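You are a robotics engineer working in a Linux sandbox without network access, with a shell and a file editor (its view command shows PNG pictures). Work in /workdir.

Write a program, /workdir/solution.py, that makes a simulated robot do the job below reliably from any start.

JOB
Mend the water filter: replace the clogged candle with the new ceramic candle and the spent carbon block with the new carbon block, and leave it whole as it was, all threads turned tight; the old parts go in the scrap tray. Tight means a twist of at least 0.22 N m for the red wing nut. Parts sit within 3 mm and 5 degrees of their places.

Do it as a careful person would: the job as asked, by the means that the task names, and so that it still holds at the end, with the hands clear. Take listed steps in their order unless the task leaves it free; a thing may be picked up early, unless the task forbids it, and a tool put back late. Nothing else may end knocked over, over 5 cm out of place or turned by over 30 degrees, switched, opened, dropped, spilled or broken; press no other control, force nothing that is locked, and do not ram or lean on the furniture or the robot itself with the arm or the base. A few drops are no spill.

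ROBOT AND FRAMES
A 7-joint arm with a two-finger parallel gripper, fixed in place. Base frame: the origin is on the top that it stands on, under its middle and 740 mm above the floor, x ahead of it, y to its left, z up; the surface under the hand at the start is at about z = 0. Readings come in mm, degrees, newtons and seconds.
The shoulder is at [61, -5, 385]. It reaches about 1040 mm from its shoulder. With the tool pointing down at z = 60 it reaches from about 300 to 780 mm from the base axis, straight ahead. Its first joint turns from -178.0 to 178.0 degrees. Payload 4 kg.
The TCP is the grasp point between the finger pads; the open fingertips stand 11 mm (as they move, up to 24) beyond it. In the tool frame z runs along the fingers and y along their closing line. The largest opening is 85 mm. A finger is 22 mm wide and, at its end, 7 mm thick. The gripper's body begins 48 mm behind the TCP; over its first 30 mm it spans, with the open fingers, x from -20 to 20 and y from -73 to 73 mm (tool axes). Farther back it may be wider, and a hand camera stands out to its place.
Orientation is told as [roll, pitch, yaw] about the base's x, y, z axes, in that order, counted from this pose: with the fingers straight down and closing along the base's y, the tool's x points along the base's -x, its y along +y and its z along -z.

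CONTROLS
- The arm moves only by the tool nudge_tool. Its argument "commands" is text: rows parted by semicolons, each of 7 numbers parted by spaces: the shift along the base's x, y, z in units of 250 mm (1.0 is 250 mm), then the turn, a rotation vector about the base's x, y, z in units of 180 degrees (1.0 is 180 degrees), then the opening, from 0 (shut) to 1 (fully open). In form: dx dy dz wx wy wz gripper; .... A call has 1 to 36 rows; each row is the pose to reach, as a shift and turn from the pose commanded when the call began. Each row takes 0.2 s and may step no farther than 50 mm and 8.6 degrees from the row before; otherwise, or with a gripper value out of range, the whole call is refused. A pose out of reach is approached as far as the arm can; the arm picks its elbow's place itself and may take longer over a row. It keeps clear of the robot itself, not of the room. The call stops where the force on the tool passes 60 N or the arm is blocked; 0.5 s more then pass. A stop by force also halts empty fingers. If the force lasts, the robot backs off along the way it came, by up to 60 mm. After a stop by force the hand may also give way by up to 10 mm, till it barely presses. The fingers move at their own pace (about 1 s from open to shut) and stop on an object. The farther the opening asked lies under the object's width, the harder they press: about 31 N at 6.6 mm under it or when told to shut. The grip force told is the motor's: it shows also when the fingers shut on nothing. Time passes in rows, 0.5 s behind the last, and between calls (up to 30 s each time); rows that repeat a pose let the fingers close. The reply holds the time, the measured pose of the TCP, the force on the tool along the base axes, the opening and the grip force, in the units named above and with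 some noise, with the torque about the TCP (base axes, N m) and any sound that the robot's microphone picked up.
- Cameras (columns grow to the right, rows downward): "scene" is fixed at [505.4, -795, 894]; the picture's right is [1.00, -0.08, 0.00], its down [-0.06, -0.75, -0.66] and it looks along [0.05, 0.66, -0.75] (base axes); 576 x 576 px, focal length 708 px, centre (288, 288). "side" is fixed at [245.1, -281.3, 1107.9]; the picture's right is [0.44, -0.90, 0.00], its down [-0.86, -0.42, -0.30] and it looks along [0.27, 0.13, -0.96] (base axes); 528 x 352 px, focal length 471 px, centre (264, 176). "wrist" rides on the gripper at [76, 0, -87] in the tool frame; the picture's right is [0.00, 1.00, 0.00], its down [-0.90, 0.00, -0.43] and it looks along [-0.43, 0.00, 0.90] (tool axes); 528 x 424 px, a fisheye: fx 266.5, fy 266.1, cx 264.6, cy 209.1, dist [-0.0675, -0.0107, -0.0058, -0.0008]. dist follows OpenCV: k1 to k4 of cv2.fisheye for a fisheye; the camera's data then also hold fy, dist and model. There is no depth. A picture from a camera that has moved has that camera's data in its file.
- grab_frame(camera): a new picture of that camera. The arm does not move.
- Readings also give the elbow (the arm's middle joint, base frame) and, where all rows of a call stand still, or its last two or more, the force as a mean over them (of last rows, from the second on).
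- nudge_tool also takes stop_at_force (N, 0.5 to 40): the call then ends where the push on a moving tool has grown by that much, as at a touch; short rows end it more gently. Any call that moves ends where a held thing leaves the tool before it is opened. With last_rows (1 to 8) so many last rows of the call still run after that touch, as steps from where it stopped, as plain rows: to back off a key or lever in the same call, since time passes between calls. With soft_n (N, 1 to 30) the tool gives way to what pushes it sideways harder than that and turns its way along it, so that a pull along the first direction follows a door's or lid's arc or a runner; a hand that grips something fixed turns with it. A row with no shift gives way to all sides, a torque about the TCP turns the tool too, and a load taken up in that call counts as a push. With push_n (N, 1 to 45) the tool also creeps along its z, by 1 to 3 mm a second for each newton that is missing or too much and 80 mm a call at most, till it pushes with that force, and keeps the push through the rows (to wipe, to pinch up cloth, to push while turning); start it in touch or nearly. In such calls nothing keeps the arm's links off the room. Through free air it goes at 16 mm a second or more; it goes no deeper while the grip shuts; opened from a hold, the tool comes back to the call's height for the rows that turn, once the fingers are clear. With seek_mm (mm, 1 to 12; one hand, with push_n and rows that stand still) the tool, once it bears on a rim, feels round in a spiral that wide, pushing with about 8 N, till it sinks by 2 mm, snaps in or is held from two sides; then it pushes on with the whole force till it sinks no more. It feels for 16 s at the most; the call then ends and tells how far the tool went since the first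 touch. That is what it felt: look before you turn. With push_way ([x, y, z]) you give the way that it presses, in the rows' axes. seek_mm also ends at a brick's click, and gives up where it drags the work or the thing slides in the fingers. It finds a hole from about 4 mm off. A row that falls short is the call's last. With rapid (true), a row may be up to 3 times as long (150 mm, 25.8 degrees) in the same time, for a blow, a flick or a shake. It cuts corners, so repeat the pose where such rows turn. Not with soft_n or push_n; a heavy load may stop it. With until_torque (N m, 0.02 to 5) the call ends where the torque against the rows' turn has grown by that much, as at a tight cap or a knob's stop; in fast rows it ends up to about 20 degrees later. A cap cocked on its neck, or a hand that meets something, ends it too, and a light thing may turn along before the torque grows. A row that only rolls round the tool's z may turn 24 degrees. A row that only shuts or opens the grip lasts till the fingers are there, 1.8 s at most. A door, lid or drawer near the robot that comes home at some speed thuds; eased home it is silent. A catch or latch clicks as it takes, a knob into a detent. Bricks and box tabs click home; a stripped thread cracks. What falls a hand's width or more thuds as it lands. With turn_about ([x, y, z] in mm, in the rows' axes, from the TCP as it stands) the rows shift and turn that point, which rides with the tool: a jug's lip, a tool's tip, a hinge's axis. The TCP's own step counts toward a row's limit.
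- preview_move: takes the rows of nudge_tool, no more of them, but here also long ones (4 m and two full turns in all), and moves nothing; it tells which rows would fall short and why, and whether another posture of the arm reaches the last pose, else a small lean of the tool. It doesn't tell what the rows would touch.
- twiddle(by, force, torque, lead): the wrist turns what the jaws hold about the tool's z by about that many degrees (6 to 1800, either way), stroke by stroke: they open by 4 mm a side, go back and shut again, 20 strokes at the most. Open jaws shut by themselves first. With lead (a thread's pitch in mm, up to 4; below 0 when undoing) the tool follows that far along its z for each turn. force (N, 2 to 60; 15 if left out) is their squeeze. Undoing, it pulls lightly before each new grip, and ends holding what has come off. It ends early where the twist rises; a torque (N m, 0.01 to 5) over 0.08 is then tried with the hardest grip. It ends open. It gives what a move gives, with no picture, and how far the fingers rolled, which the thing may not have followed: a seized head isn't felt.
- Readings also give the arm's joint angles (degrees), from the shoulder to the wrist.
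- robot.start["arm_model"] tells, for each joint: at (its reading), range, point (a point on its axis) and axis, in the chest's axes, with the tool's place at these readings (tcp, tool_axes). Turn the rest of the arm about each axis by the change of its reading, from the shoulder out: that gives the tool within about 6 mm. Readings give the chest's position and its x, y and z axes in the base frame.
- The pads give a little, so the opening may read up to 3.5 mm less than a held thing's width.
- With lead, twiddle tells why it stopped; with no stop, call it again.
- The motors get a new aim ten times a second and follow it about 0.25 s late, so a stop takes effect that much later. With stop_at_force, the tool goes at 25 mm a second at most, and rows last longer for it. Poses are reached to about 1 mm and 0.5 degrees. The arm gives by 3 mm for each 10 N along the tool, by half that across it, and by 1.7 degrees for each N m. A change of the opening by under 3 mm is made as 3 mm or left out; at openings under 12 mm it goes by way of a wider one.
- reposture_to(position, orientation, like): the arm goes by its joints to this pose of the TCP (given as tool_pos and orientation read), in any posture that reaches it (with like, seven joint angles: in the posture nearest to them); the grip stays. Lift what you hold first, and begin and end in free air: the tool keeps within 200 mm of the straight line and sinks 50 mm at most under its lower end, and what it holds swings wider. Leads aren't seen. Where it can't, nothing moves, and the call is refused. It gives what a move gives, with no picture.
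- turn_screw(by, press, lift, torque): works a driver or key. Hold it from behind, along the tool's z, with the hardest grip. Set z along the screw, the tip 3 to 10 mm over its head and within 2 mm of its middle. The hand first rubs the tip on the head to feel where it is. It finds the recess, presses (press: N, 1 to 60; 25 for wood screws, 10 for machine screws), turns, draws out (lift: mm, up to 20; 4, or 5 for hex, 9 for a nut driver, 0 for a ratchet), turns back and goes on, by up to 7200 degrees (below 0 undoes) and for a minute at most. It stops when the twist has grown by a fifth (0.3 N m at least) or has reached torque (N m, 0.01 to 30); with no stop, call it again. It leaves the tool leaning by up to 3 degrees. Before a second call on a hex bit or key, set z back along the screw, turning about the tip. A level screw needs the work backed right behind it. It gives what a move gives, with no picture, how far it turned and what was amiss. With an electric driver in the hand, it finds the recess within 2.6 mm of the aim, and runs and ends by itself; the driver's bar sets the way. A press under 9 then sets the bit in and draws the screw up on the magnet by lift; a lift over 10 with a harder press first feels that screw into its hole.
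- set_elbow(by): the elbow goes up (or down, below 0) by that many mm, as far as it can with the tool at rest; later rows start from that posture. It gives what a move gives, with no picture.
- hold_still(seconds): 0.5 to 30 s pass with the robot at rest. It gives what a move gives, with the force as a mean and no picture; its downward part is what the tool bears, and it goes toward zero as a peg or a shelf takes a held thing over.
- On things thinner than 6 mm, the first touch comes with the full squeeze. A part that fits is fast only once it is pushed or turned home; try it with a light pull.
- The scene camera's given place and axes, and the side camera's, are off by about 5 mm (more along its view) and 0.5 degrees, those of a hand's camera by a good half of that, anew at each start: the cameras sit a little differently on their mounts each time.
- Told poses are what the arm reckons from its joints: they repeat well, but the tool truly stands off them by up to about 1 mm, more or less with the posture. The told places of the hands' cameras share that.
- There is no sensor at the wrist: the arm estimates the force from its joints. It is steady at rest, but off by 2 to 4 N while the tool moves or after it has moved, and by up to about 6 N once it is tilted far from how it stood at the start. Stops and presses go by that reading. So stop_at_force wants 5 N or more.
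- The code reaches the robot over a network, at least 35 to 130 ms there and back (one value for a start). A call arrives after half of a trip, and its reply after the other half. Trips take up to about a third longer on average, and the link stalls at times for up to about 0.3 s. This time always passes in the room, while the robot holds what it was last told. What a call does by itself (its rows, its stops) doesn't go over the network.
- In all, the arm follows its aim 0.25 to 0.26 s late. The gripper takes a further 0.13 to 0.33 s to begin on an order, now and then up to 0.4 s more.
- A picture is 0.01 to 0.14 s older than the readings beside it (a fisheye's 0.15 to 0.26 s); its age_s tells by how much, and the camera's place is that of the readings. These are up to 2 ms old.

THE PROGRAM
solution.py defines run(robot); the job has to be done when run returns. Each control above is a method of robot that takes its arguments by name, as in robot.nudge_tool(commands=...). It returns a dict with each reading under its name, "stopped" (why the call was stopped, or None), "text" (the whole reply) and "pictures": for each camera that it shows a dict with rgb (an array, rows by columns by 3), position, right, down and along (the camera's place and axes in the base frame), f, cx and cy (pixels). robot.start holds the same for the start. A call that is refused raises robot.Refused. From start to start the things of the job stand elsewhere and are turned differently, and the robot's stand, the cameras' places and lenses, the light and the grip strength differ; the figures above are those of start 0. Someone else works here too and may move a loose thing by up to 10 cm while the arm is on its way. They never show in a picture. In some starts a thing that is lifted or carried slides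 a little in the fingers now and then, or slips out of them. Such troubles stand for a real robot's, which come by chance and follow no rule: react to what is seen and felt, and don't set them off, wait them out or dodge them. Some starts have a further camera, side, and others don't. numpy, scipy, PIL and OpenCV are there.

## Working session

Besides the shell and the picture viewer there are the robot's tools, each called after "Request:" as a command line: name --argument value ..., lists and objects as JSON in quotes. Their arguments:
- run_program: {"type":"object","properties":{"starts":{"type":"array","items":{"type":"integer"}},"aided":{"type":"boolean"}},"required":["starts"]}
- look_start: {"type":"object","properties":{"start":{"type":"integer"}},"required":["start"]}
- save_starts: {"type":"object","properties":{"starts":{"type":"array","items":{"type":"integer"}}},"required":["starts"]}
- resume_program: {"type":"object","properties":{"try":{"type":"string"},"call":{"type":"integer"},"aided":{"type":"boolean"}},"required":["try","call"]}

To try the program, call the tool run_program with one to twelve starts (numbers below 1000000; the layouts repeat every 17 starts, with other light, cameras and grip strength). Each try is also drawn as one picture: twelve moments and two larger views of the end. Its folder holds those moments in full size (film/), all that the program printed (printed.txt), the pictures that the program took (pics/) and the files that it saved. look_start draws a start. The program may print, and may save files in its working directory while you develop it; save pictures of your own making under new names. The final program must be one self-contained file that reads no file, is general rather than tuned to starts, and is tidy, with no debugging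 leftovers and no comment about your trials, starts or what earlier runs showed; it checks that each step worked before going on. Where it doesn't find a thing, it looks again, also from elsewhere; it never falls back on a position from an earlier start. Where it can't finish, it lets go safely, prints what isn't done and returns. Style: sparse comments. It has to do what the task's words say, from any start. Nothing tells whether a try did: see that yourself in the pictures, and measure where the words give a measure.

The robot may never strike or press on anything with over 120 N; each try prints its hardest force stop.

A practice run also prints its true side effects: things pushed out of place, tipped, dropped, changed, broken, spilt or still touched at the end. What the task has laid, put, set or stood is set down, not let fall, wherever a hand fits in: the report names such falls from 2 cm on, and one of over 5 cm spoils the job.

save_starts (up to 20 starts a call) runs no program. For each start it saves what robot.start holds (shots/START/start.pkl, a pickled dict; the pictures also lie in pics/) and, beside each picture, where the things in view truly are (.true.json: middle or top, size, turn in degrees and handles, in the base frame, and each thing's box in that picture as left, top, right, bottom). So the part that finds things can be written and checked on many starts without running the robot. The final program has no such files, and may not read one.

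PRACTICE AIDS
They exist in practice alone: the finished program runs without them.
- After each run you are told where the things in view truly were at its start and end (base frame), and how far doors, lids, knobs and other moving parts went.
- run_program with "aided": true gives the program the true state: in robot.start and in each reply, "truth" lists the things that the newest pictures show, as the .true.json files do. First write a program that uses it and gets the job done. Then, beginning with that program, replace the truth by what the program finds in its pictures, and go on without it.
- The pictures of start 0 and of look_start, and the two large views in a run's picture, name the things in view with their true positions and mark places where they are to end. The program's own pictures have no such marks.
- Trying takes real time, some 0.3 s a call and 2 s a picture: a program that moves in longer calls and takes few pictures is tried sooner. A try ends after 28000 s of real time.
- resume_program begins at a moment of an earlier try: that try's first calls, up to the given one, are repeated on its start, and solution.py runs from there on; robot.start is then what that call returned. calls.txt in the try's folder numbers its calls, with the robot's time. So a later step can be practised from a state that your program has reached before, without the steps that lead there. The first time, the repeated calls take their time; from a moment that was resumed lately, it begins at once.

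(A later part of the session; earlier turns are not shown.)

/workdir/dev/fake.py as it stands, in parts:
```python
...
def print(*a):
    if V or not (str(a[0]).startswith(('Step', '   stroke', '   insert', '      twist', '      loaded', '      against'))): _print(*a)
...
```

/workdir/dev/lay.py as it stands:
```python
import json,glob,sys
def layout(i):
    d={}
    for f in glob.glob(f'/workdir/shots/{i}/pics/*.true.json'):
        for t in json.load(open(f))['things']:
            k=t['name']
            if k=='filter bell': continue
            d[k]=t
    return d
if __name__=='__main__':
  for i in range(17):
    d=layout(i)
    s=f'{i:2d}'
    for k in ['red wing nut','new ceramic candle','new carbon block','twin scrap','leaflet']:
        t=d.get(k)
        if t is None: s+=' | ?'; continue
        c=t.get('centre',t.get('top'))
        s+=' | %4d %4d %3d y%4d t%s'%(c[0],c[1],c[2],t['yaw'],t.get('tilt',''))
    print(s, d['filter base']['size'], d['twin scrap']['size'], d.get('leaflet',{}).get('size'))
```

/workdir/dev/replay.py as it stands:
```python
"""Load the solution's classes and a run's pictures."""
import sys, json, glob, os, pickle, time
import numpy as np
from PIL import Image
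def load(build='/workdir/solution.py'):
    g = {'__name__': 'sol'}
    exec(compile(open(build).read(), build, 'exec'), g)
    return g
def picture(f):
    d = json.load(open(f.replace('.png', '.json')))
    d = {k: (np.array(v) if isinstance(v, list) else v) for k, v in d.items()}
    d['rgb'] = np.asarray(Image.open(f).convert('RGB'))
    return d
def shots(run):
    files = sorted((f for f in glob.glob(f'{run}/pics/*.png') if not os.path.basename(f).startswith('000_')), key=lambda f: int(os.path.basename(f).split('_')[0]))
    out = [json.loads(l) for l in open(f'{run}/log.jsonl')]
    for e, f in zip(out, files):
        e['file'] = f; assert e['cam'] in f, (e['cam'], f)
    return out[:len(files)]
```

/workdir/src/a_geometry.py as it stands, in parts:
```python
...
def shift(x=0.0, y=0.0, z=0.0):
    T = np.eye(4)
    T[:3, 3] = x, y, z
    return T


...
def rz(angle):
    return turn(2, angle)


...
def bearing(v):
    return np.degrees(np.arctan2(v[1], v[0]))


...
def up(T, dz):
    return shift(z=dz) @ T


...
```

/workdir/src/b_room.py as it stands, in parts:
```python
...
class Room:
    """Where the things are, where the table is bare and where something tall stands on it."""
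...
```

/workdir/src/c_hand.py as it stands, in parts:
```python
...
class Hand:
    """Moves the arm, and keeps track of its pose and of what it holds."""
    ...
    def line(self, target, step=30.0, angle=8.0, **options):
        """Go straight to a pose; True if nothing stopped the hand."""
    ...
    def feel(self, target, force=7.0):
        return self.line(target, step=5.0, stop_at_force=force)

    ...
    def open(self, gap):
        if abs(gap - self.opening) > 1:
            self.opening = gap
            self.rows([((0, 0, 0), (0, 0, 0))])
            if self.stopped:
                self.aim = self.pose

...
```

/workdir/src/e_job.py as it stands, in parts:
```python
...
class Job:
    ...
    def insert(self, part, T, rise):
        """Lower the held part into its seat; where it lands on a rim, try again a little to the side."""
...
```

View /workdir/runs/017_start7/film.png

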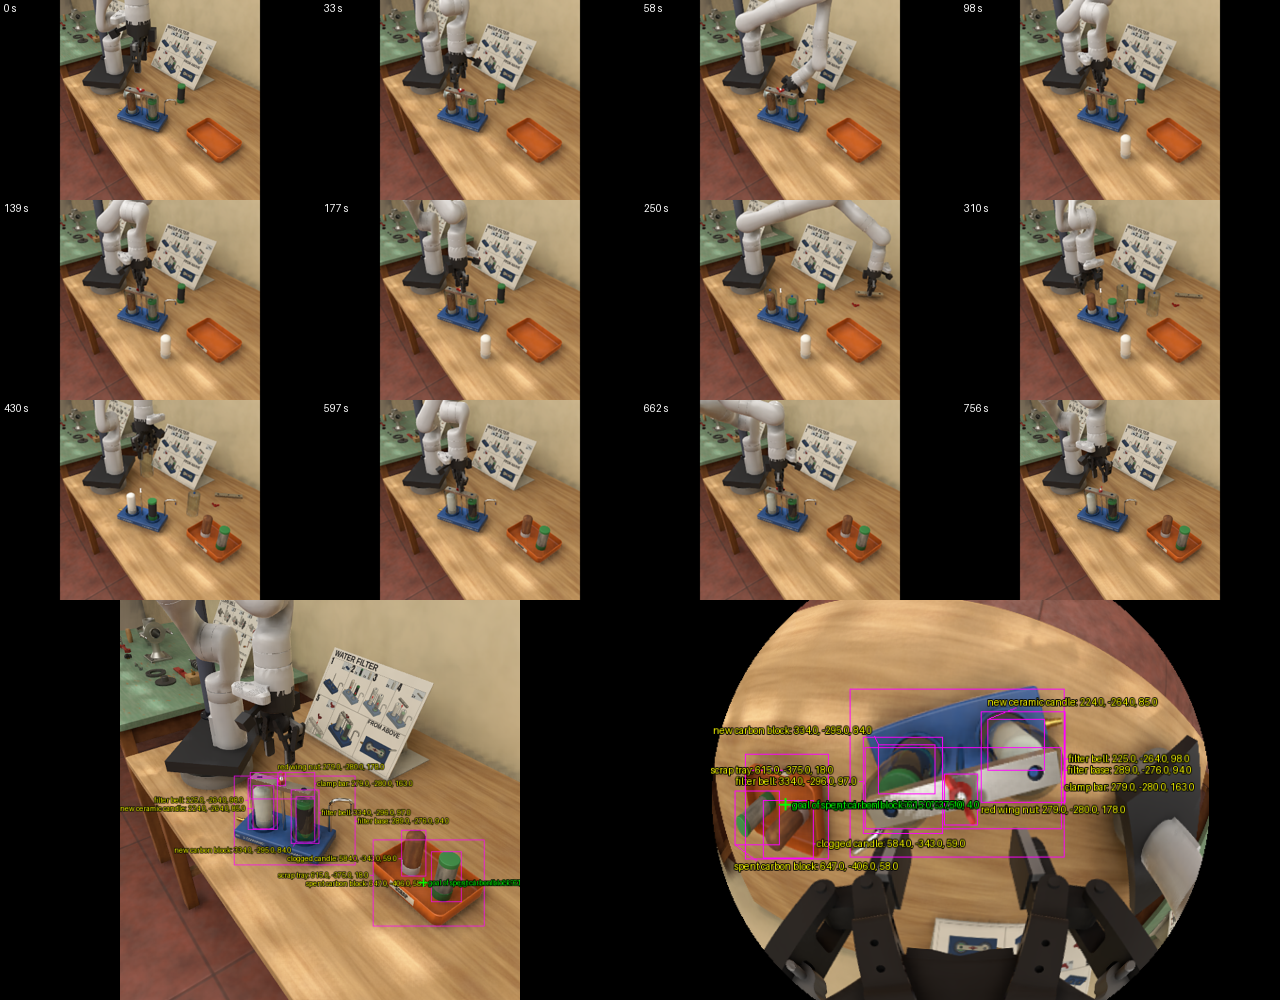

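```bash
cd /workdir; grep -B3 -A3 REFUSED runs/017_start10/printed.txt | cut -c1-420; grep -n -i -E "short|reach|blocked|stop" runs/017_start10/calls.log | grep -v "force" | cut -c1-330 | head; python3 - <<'EOF'
import sys; sys.path.insert(0,'dev')
from replay import *
for r in ('017_start1','017_start2','017_start7','017_start10'):
    S=shots('runs/'+r)
    for e in S:
        if e['tag']=='held clamp bar' and e['pose'][2][3]>215 and e['call']>200:
            print(r,e['file'][-14:],[(t['name'][:10],t['centre'],t['yaw'],t['tilt']) for t in e['truth'] if t['name'] in('filter bell','clamp bar')], 'hand yaw %.1f'%np.degrees(np.arctan2(e['pose'][1][0],e['pose'][0][0])))
EOF
```

```text
   check new candle moved 0.0 [782.0, -567.0, 55.0] -72.0 0 t=321 real 422
   check new candle moved 0.0 [782.0, -567.0, 55.0] -72.0 0 t=324 real 425
   held new candle off [-0.4  0.2  0.4] tilt 0 expected 0 gap 40.7
   REFUSED reposture_to {'position': [387.4221988047156, -495.68250232147386, 414.5], 'orientation': [0.0, 0.0, -169.3820447634868], 'like': [-56.55331415693753, 41.83985771082938, 0.0, 43.508154025372214, 2.7313252473696678e-15, 94.65198826379842, 67.1712693934507]} it found no way there; nothing moved
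Setback: the arm was stopped on its way.
   held new candle off [ 0.2  0.7 -0.2] tilt 0 expected 0 gap 40.7
   check new candle moved 0.7 [206.0, -312.0, 55.0] 75.0 0 t=368 real 475
--
   check new carbon block moved 0.0 [893.0, -419.0, 54.0] -97.0 0 t=438 real 550
   check new carbon block moved 0.0 [893.0, -419.0, 54.0] -97.0 0 t=442 real 553
   held new carbon block off [ 0.4 -0.6  0.3] tilt 0 expected 0 gap 40.3
   REFUSED reposture_to {'position': [451.33196010962416, -462.1638282719149, 415.5], 'orientation': [1.2722218725854067e-14, 0.0, -155.68813556268023], 'like': [-49.74412209814176, 44.23557869410762, 0.0, 38.729438499810584, 1.942096468066384e-15, 97.03498280608179, 74.0559865354615]} it found no way there; nothing moved
Setback: the arm was stopped on its way.
   held new carbon block off [ 0.6  0.3 -0.2] tilt 0 expected 0 gap 40.3
   check new carbon block moved 0.6 [217.0, -327.0, 54.0] 32.0 0 t=484 real 599
164:200 repos 348.2 [206.4,-311.1,314.6] [0.1,-45.3,90.5] [-3.2,0.4,-1.0] [-0.16,-0.47,-0.3] 40.7 34.1 j=[-74, 42, 2, 79, -11, 103, -12] the forearm leant on something, up to 64 N; stops so far: 1; stopped: the arm was blocked; the commanded pose is now the measured one
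165:201 nudge 349.4 [206.5,-310.9,342.5] [0.2,-45.3,90.4] [-3.3,-0.1,-0.2] [-0.02,-0.49,-0.36] 40.7 34.4 j=[-73, 40, 2, 77, -12, 107, -13] the forearm leant on something, up to 17 N; stops so far: 2; stopped in row 4: the arm was blocked; the commanded pose is now the measured one
166:203 repos 350.8 [207.2,-312.1,337.4] [0.2,-45.3,90.6] [-2.8,-0.6,-0.2] [0.06,-0.4,-0.24] 40.7 34.0 j=[-73, 41, 2, 77, -12, 106, -13] the forearm leant on something, up to 15 N; stops so far: 3; stopped: the arm was blocked (forearm on something outside); the commanded pose is now the measured one
167:204 nudge 355.4 [206.8,-312.2,237.4] [0.1,-45.1,90.5] [-3.5,0.7,-0.8] [-0.14,-0.4,-0.36] 40.7 33.8 j=[-73, 49, 2, 83, -12, 93, -10] the forearm leant on something, up to 13 N; stops so far: 3
168:205 nudge 359.9 [206.9,-312.6,137.2] [0.1,-45.1,90.5] [-2.1,0.0,-0.3] [-0.08,-0.43,-0.1] 40.7 33.9 j=[-73, 59, 3, 84, -12, 82, -7] the forearm leant on something, up to 10 N; stops so far: 3
170:207 nudge 364.1 [206.5,-312.1,84.4] [0.1,-45.2,90.5] [-2.2,0.2,0.3] [-0.15,-0.26,-0.15] 64.5 0.1 j=[-73, 64, 2, 82, -12, 78, -7] stops so far: 3
171:208 nudge 365.4 [206.6,-312.4,139.9] [0.1,-45.0,90.5] [-2.4,-0.5,0.6] [0.0,-0.42,-0.31] 64.5 0.0 j=[-73, 58, 2, 84, -12, 83, -8] stops so far: 3
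172:209 hold_ 368.0 [206.7,-312.4,139.5] [0.1,-45.1,90.5] [-2.3,-0.6,0.5] [0.01,-0.42,-0.32] 64.5 0.1 j=[-73, 58, 2, 84, -12, 83, -8] stops so far: 3
173:212 repos 371.9 [206.0,-312.1,204.0] [0.0,-0.3,121.0] [-0.4,0.4,0.5] [-0.1,-0.04,0.02] 64.5 0.0 j=[-66, 23, 0, 122, 0, 35, 6] stops so far: 3
174:213 repos 373.2 [205.6,-311.4,139.0] [0.0,-0.4,120.9] [-1.0,-0.5,0.2] [0.06,-0.03,0.05] 64.5 0.0 j=[-65, 33, 0, 125, 0, 23, 6] stops so far: 3
017_start1 /325_wrist.png [('filter bel', [290.0, -121.0, 98.0], -36.0, 0), ('filter bel', [384.0, -187.0, 98.0], -36.0, 0), ('clamp bar', [337.0, -155.0, 207.0], -35.0, 0)] hand yaw -34.9
017_start1 /380_wrist.png [('filter bel', [290.0, -121.0, 98.0], -36.0, 0), ('filter bel', [384.0, -187.0, 98.0], -36.0, 0), ('clamp bar', [339.0, -156.0, 230.0], -35.0, 0)] hand yaw -34.9
017_start1 /401_wrist.png [('filter bel', [290.0, -121.0, 98.0], -36.0, 0), ('filter bel', [384.0, -187.0, 98.0], -36.0, 0), ('clamp bar', [336.0, -154.0, 207.0], -35.0, 0)] hand yaw -34.8
017_start2 /325_wrist.png [('filter bel', [391.0, -248.0, 98.0], -25.0, 0), ('filter bel', [493.0, -300.0, 98.0], -27.0, 0), ('clamp bar', [442.0, -273.0, 207.0], -27.0, 0)] hand yaw -27.1
017_start7 /346_wrist.png [('filter bel', [225.0, -264.0, 98.0], -17.0, 0), ('filter bel', [334.0, -296.0, 98.0], -16.0, 0), ('clamp bar', [280.0, -279.0, 207.0], -16.0, 0)] hand yaw -16.0
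017_start10 /396_wrist.png [('filter bel', [703.0, -292.0, 98.0], 100.0, 0), ('filter bel', [681.0, -180.0, 98.0], 101.0, 0), ('clamp bar', [692.0, -235.0, 207.0], 101.0, 0)] hand yaw -78.9
```

```bash
cd /workdir; ls runs/017_start10/film | head -20; python3 - <<'EOF'
from PIL import Image
import glob
ims=[Image.open(f'/workdir/shots/{n}/pics/'+[f for f in sorted(__import__("os").listdir(f'/workdir/shots/{n}/pics')) if f.endswith('scene.png')][0]).resize((320,320)) for n in range(17)]
W=Image.new('RGB',(320*6,320*3))
for i,im in enumerate(ims): W.paste(im,(320*(i%6),320*(i//6)))
m=Image.open('/workdir/runs/017_start10/map.png'); m.thumbnail((320,320)); W.paste(m,(320*5,640))
W.save('/tmp/a.png')
EOF
```

```text
00_0s.png
01_32s.png
02_69s.png
03_103s.png
04_146s.png
05_211s.png
06_267s.png
07_368s.png
08_510s.png
09_631s.png
10_739s.png
11_838s.png
```

View /tmp/a.png

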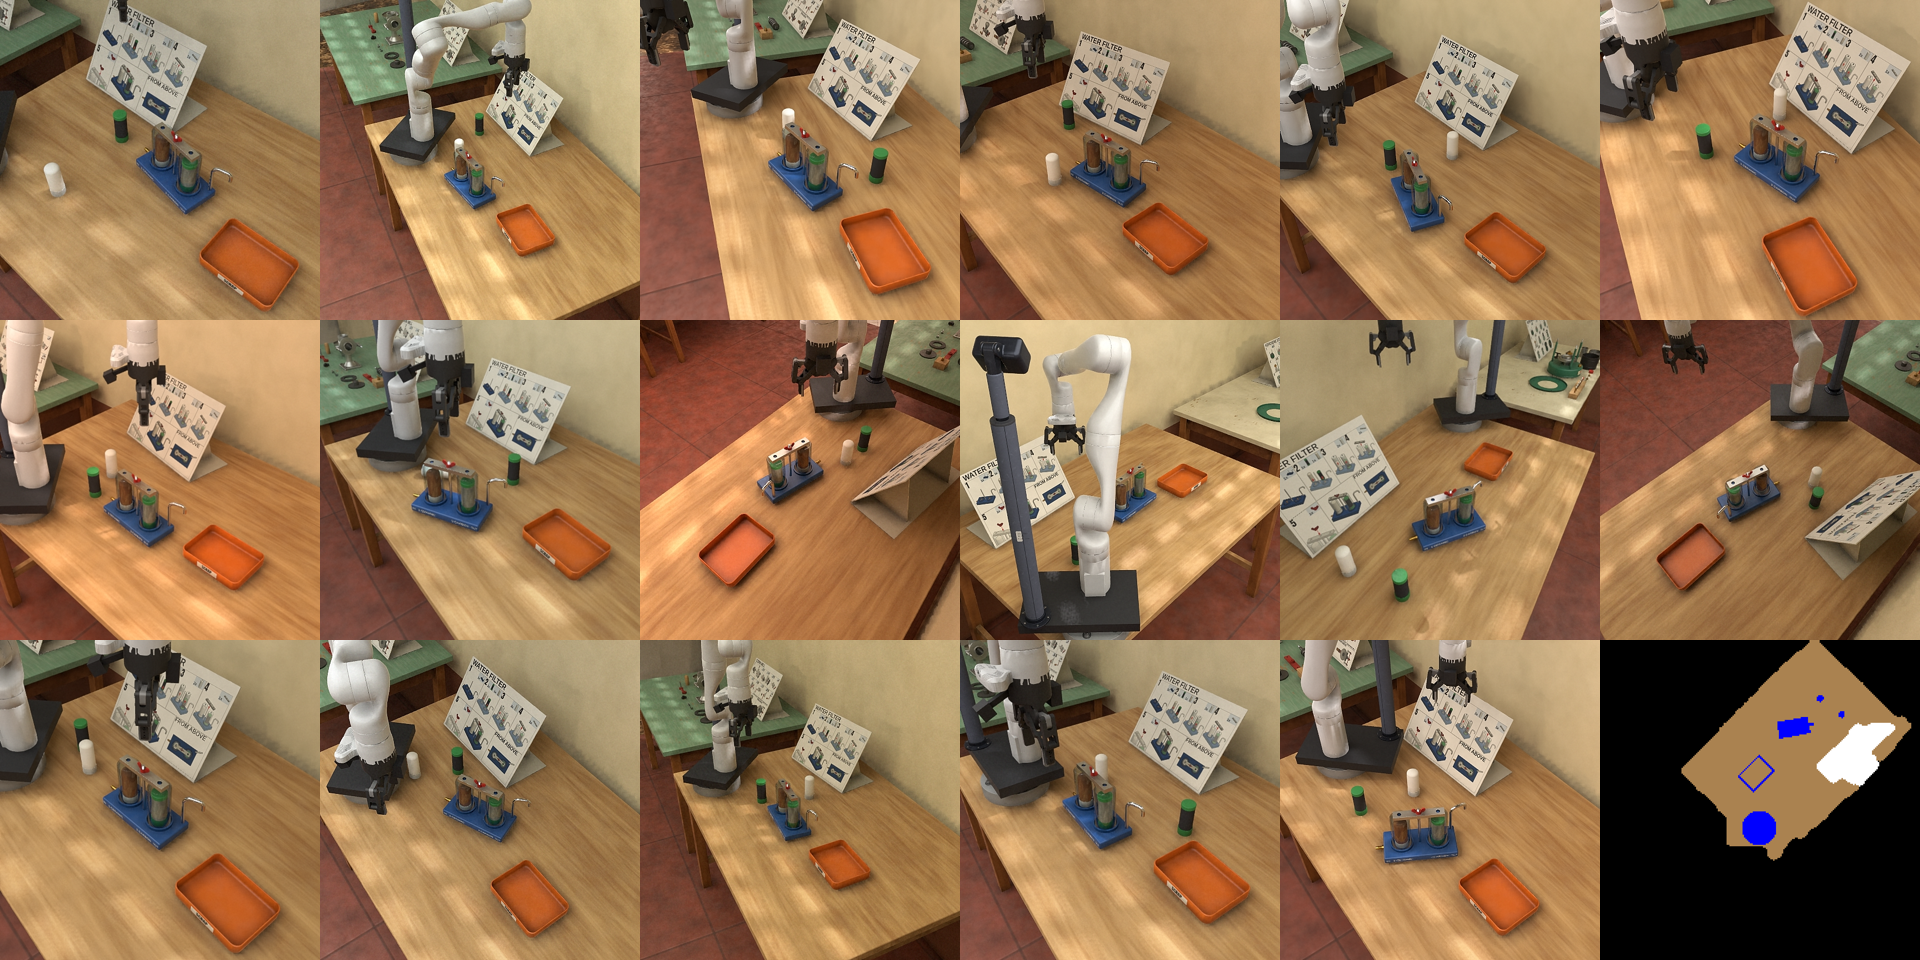

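```bash
cd /workdir; python3 - <<'EOF'
import sys; sys.path.insert(0,'dev')
from lay import layout
import numpy as np
for n in range(17):
    L=layout(n)
    t=L.get('leaflet'); tr=L.get('twin scrap'); b=L['filter base']
    if t:
        c=np.array(t['centre'][:2]); a=np.radians(t['yaw']+90); nn=np.array([np.cos(a),np.sin(a)])
        print(n,'leaflet',t['centre'],t['yaw'],'n.c %.0f'%(nn@c),'n.base %.0f'%(nn@(np.array(b['centre'][:2])-c)),'tray yaw',tr['yaw'])
    else: print(n,'none')
from PIL import Image
W=Image.new('RGB',(660*2,570*2))
for i,s in enumerate((1,2,7,10)): W.paste(Image.open(f'runs/017_start{s}/map.png'),(660*(i%2),570*(i//2)))
W.resize((990,855)).save('/tmp/a.png')
EOF
```

```text
0 leaflet [535.0, 298.0, 133.0] -48.0 n.c 597 n.base -209 tray yaw -45.0
1 none
2 none
3 none
4 none
5 none
6 none
7 none
8 none
9 leaflet [559.0, 317.0, 133.0] -41.0 n.c 606 n.base -310 tray yaw -45.0
10 none
11 none
12 none
13 none
14 none
15 none
16 leaflet [-87.0, 417.0, 133.0] 49.0 n.c 339 n.base -370 tray yaw 45.0
```

View /tmp/a.png

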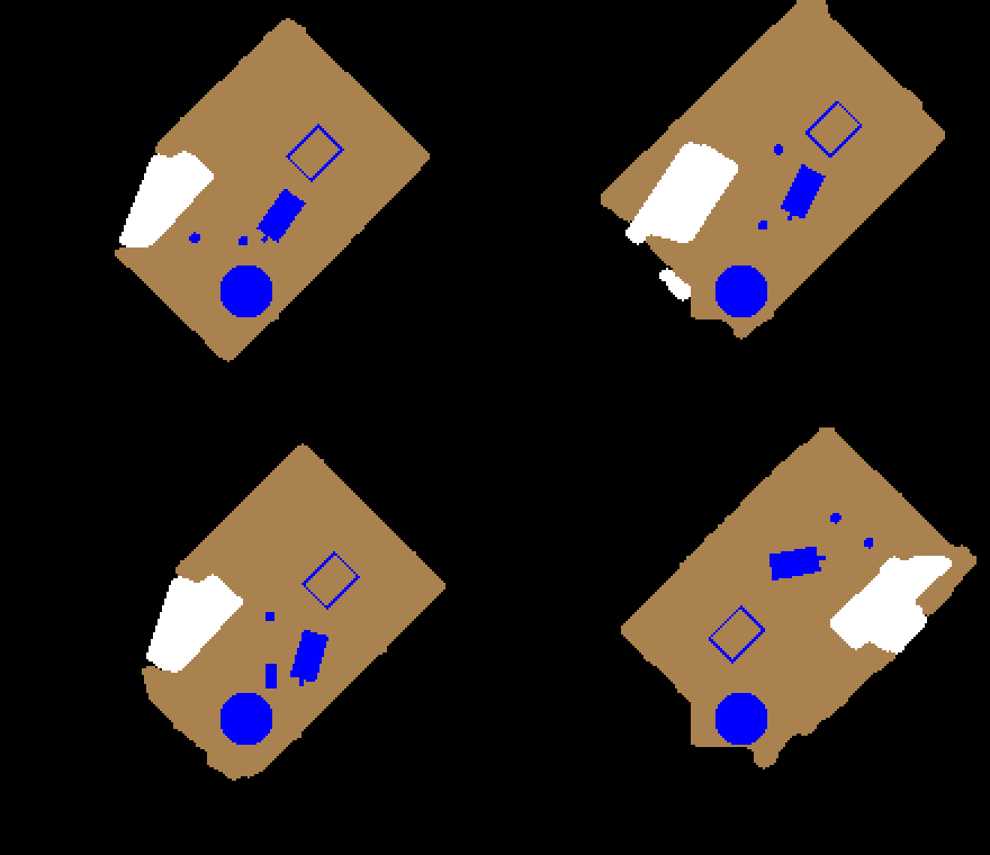

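```bash
cd /workdir; sed -n '/^32[0-9] /,/^34[0-9] /p' runs/017_start1/calls.log | cut -c1-150 | head -16; grep -n "" runs/017_start1/calls.txt | sed -n 325,330p | cut -c1-200; python3 - <<'EOF'
import sys; sys.path.insert(0,'dev')
from replay import *
S=shots('runs/017_start1')
ims=[]
sel=[e for e in S if 300<e['call']<440]
print([(e['call'],e['tag']) for e in sel])
a=[e for e in S if e['tag']=='calib'][2]; 
for e in [a]+[e for e in sel if 'bar' in e['tag'] and e['pose'][2][3]>170][:1]+[e for e in sel if e['tag']=='check clamp bar'][-1:]:
    ims.append(Image.open(e['file']).crop((114,100,414,330)).resize((750,575),Image.LANCZOS))
W=Image.new('RGB',(1500,1150))
for i,im in enumerate(ims): W.paste(im,(750*(i%2),575*(i//2)))
W.save('/tmp/a.png')
EOF
```

```text
320 nudge 466.1 [335.4,-153.0,193.6] [-0.2,0.3,145.1] [3.5,-2.4,-1.5] [-0.04,-0.04,0.17] 26.0 39.2 j=[-28, 22, 2, 128, -2, 30, -3] 
321 nudge 466.8 [335.1,-153.9,194.1] [-0.3,0.3,145.1] [3.0,-1.1,-1.3] [-0.06,-0.08,0.18] 26.0 38.9 j=[-28, 22, 2, 128, -2, 30, -3] 
322 nudge 468.0 [334.8,-153.7,190.4] [-0.3,0.3,145.1] [3.2,0.7,1.7] [-0.1,0.05,0.13] 26.0 38.7 j=[-28, 22, 2, 128, -2, 29, -3] stopped in row 3: the f
323 nudge 468.8 [335.0,-153.9,193.7] [-0.3,0.3,145.1] [3.2,0.8,-2.1] [-0.15,-0.11,-0.03] 26.0 39.5 j=[-28, 22, 2, 128, -2, 30, -3] 
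324 nudge 469.5 [335.0,-153.9,193.7] [-0.3,0.2,145.2] [2.7,2.7,-2.1] [-0.16,-0.14,-0.03] 26.0 39.1 j=[-28, 22, 2, 128, -2, 30, -3] 
325 nudge 470.7 [335.0,-153.9,190.4] [-0.3,0.2,145.2] [2.4,2.3,3.5] [-0.11,-0.21,0.11] 26.0 38.6 j=[-28, 22, 2, 128, -2, 29, -3] stopped in row 3: the
326 nudge 471.4 [334.9,-153.7,193.1] [-0.3,0.2,145.2] [3.6,1.8,-0.5] [-0.05,0.04,0.12] 26.0 38.7 j=[-28, 22, 2, 128, -2, 30, -3] 
327 nudge 472.2 [335.1,-153.8,193.2] [-0.3,0.0,145.2] [1.3,2.5,0.4] [-0.03,0.04,0.15] 26.0 38.8 j=[-28, 22, 2, 128, -2, 30, -3] 
328 nudge 473.4 [335.7,-154.2,190.1] [-0.3,0.1,145.1] [1.2,2.9,1.4] [-0.08,0.29,0.04] 26.0 39.0 j=[-28, 22, 2, 128, -2, 29, -3] stopped in row 3: the 
329 nudge 474.1 [336.1,-154.4,192.8] [-0.4,0.1,145.2] [3.3,5.6,-3.0] [-0.18,0.11,0.08] 26.0 39.1 j=[-28, 22, 2, 128, -2, 30, -3] 
330 nudge 474.9 [336.3,-154.6,193.4] [-0.3,0.0,145.1] [1.7,4.0,-2.5] [-0.12,0.16,0.02] 26.0 38.8 j=[-28, 22, 2, 128, -2, 30, -3] 
331 nudge 476.0 [336.4,-154.8,190.3] [-0.3,0.1,145.1] [0.3,2.7,3.2] [-0.1,0.05,-0.01] 26.0 39.2 j=[-28, 22, 2, 128, -2, 29, -3] stopped in row 3: the 
332 nudge 476.8 [336.5,-154.9,193.1] [-0.3,0.1,145.1] [1.3,3.4,-1.1] [-0.19,0.07,0.08] 26.0 38.3 j=[-28, 22, 2, 128, -2, 30, -3] 
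333 nudge 477.5 [336.7,-154.7,193.8] [-0.2,0.0,145.0] [-3.0,0.5,-0.1] [0.01,0.1,0.08] 26.0 39.0 j=[-28, 22, 2, 128, -2, 30, -3] 
334 nudge 478.7 [336.6,-154.7,190.0] [-0.2,0.0,145.1] [-2.5,1.3,4.3] [0.09,0.0,0.11] 26.0 39.2 j=[-28, 23, 2, 128, -2, 30, -3] stopped in row 3: the f
335 nudge 479.4 [337.0,-154.1,192.7] [-0.2,-0.1,145.1] [-2.8,1.2,-0.7] [0.07,-0.03,0.11] 26.0 38.6 j=[-28, 22, 2, 128, -2, 30, -3] 
325:325 470.7 s nudge_tool
326:326 471.4 s nudge_tool
327:327 472.2 s nudge_tool
328:328 473.4 s nudge_tool
329:329 474.1 s nudge_tool
330:330 474.9 s nudge_tool
[(337, 'held clamp bar'), (339, 'held clamp bar'), (346, 'find clamp bar'), (347, 'check clamp bar'), (349, 'check clamp bar'), (352, 'check clamp bar'), (355, 'held clamp bar'), (358, 'held clamp bar'), (363, 'check clamp bar'), (367, 'check wing nut'), (370, 'check wing nut'), (373, 'held wing nut'), (376, 'held wing nut'), (390, 'check wing nut'), (397, 'tighten'), (402, 'tighten'), (407, 'tighten'), (412, 'tighten'), (417, 'tighten'), (422, 'tighten'), (427, 'tighten'), (432, 'tighten'), (437, 'tighten')]
```

View /tmp/a.png

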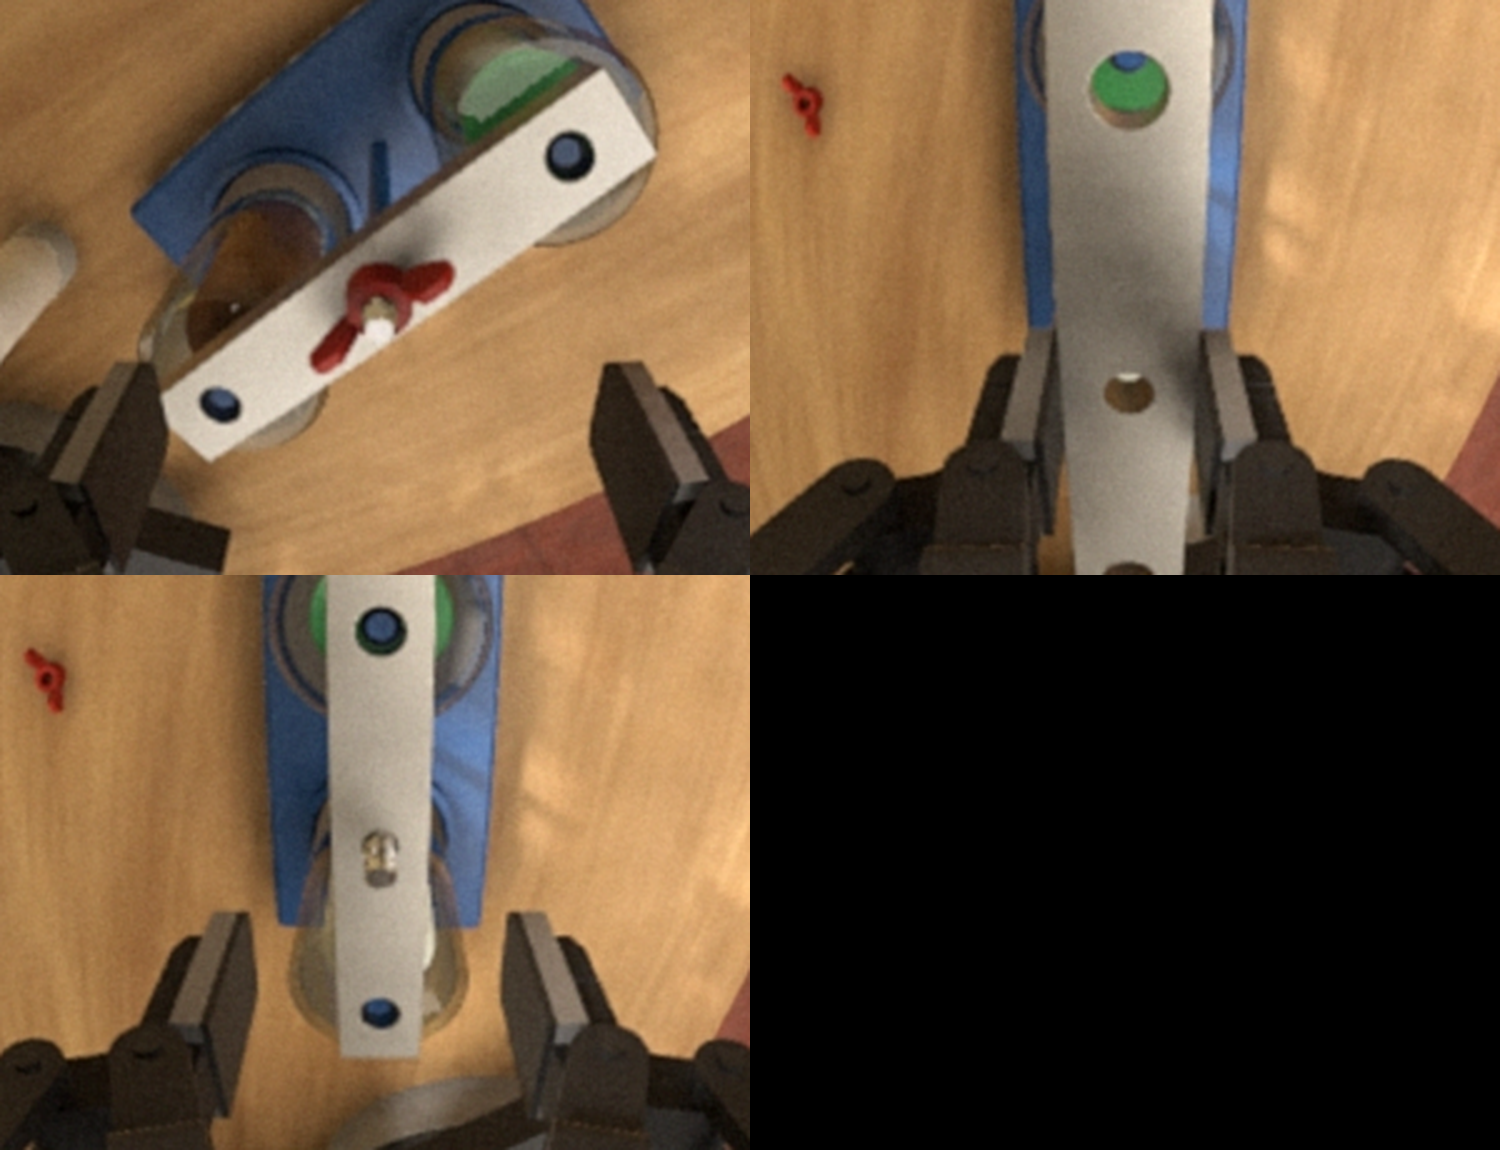

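```bash
cd /workdir; awk '$1>=280 && $1<=290' runs/017_start1/calls.log | cut -c1-170; cp solution.py /tmp/sol_keep.py
cat src/a_geometry.py src/b_room.py src/c_view.py src/c_hand.py > /tmp/head.py
cat > dev/e12.py <<'EOF'

def run(robot):
    room = Room(); hand = Hand(robot, room); hand.opening = 0
    def tr():
        o = robot.grab_frame(camera="wrist")
        return [(t['name'][:8], t['centre'], t['yaw'], t['tilt']) for t in o['truth'] if t['name'] in ('filter bell', 'clamp bar', 'filter base')]
    T = hand.pose.copy(); print(T[:3, 3], tr())
    for f in (12, 20, 30):
        hand.feel(up(T, -15), f); print(f, hand.pose[:3, 3], hand.stopped)
    print(tr())
    for yaw in (0.6, -0.6, 1.2, -1.2, 2, -2, 3, -3, 0):
        A = shift(*T[:3, 3]) @ rz(yaw) @ shift(*-T[:3, 3]) @ T
        hand.line(up(hand.aim, T[2, 3] + 4 - hand.aim[2, 3]), step=10)
        hand.line(up(A, 4))
        hand.feel(up(A, -14)); print('yaw', yaw, hand.pose[:3, 3], 'heading %.1f' % bearing(hand.pose[:2, 0]))
    print(tr())
EOF
cat /tmp/head.py dev/e12.py > solution.py
```

```text
280 nudge 428.2 [660.2,-20.9,81.4] [-0.2,0.2,-179.8] [-0.3,0.0,-1.2] [-0.01,0.03,0.02] 26.0 38.7 j=[-2, 60, 0, 72, -1, 49, 3] 
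282 repos 432.0 [336.6,-154.2,251.4] [-0.2,-0.3,145.1] [0.6,0.2,1.1] [-0.02,0.07,0.04] 26.0 38.9 j=[-28, 14, 2, 123, -1, 43, -4] 
283 repos 433.0 [336.4,-153.9,226.9] [-0.3,0.3,145.1] [0.7,0.0,0.9] [0.02,0.11,0.0] 26.0 38.8 j=[-28, 17, 2, 126, -1, 37, -4] 
285 nudge 433.8 [336.3,-153.9,218.9] [-0.3,0.3,145.1] [-0.8,0.3,0.3] [-0.08,-0.11,0.09] 26.0 38.7 j=[-28, 18, 2, 126, -1, 35, -4] 
286 nudge 436.0 [336.3,-153.9,190.6] [-0.3,0.3,145.1] [-1.0,0.1,1.1] [0.0,-0.24,0.05] 26.0 38.5 j=[-28, 22, 2, 128, -2, 29, -4] stopped in row 8: the force on the tool ch
287 nudge 436.8 [336.7,-154.1,194.9] [-0.3,0.4,145.1] [0.8,-0.1,-0.3] [-0.11,0.1,0.06] 26.0 38.8 j=[-28, 22, 2, 128, -2, 30, -4] 
288 nudge 437.5 [337.4,-153.3,195.7] [-0.3,0.3,145.1] [0.3,0.7,0.1] [-0.23,0.18,0.05] 26.0 38.9 j=[-28, 22, 2, 128, -2, 30, -4] 
289 nudge 438.7 [337.4,-153.2,191.2] [-0.3,0.3,145.1] [0.6,-0.7,1.2] [-0.07,0.11,0.03] 26.0 38.9 j=[-28, 22, 2, 128, -2, 29, -4] stopped in row 3: the force on the tool c
290 nudge 439.4 [337.1,-153.7,194.6] [-0.3,0.3,145.1] [-1.0,1.3,-1.4] [0.05,0.13,0.13] 26.0 38.6 j=[-28, 22, 2, 128, -2, 30, -4] 
```

Request:
resume_program --try "017_start1" --call 286 --aided true

```text
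start 1: the program ran to its end; ended at 468 s after 33 calls; force stops 0; side effects: twin bridge is still touched; picture: runs/018_start1/film.png
truly, at the start (base frame, mm): filter base middle [347.0, -154.0, 94.0], turned -35.0 degrees; new ceramic candle middle [224.0, 13.0, 55.0], turned 37.0 degrees; filter bell middle [290.0, -121.0, 98.0], turned -35.0 degrees; new carbon block middle [238.0, 229.0, 54.0], turned 27.0 degrees; filter bell middle [383.0, -187.0, 98.0], turned -35.0 degrees; clamp bar middle [337.0, -154.0, 163.0], turned -35.0 degrees; red wing nut middle [337.0, -154.0, 178.0], turned -35.0 degrees; clogged candle middle [290.0, -121.0, 85.0], turned -35.0 degrees; spent carbon block middle [383.0, -187.0, 84.0], turned -35.0 degrees; twin scrap top [615.0, -304.0, 4.0], turned -45.0 degrees
truly, at the end (base frame, mm): filter base middle [347.0, -154.0, 94.0], turned -35.0 degrees; new ceramic candle middle [290.0, -121.0, 85.0], turned 99.0 degrees; filter bell middle [290.0, -121.0, 98.0], turned -36.0 degrees; new carbon block middle [383.0, -187.0, 84.0], turned -80.0 degrees; filter bell middle [383.0, -188.0, 98.0], turned -36.0 degrees; clamp bar middle [336.0, -154.0, 163.0], turned -35.0 degrees; red wing nut middle [460.0, -20.0, 9.0], turned -10.0 degrees; clogged candle middle [583.0, -272.0, 59.0], turned -45.0 degrees; spent carbon block middle [647.0, -337.0, 58.0], turned -136.0 degrees; twin scrap top [615.0, -304.0, 4.0], turned -45.0 degrees; scrap tray middle [615.0, -304.0, 18.0], turned -45.0 degrees
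[ 336.5 -153.7  190.8] [('filter b', [347.0, -154.0, 94.0], -35.0, 0), ('filter b', [290.0, -121.0, 98.0], -36.0, 0), ('filter b', [384.0, -187.0, 98.0], -36.0, 0), ('clamp ba', [337.0, -154.0, 171.0], -35.0, 0)]
12 [ 336.4 -153.9  182.9] stopped in row 3: the force on the tool changed by as much as was asked; the commanded pose now lies on the row's line, as far along as the tool got
20 [ 336.5 -153.9  182.9] stopped in row 2: the force on the tool changed by as much as was asked; the commanded pose now lies on the row's line, as far along as the tool got
30 [ 336.6 -153.9  182.9] None
[('filter b', [347.0, -154.0, 94.0], -35.0, 0), ('filter b', [290.0, -121.0, 98.0], -36.0, 0), ('filter b', [384.0, -187.0, 98.0], -36.0, 0), ('clamp ba', [337.0, -155.0, 163.0], -35.0, 0)]
yaw 0.6 [ 336.4 -153.3  182.6] heading -34.4
yaw -0.6 [ 336.3 -153.6  182.8] heading -35.4
yaw 1.2 [ 336.1 -153.2  182.6] heading -34.0
yaw -1.2 [ 336.  -153.5  182.8] heading -35.9
yaw 2 [ 335.9 -153.5  183.2] heading -33.1
yaw -2 [ 335.9 -153.4  182.8] heading -36.8
yaw 3 [ 336.5 -153.6  190.7] heading -32.0
yaw -3 [ 336.4 -153.6  182.9] heading -37.8
yaw 0 [ 336.  -153.4  182.4] heading -35.0
[('filter b', [347.0, -154.0, 94.0], -35.0, 0), ('filter b', [290.0, -121.0, 98.0], -36.0, 0), ('filter b', [383.0, -188.0, 98.0], -36.0, 0), ('clamp ba', [336.0, -154.0, 163.0], -35.0, 0)]
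```

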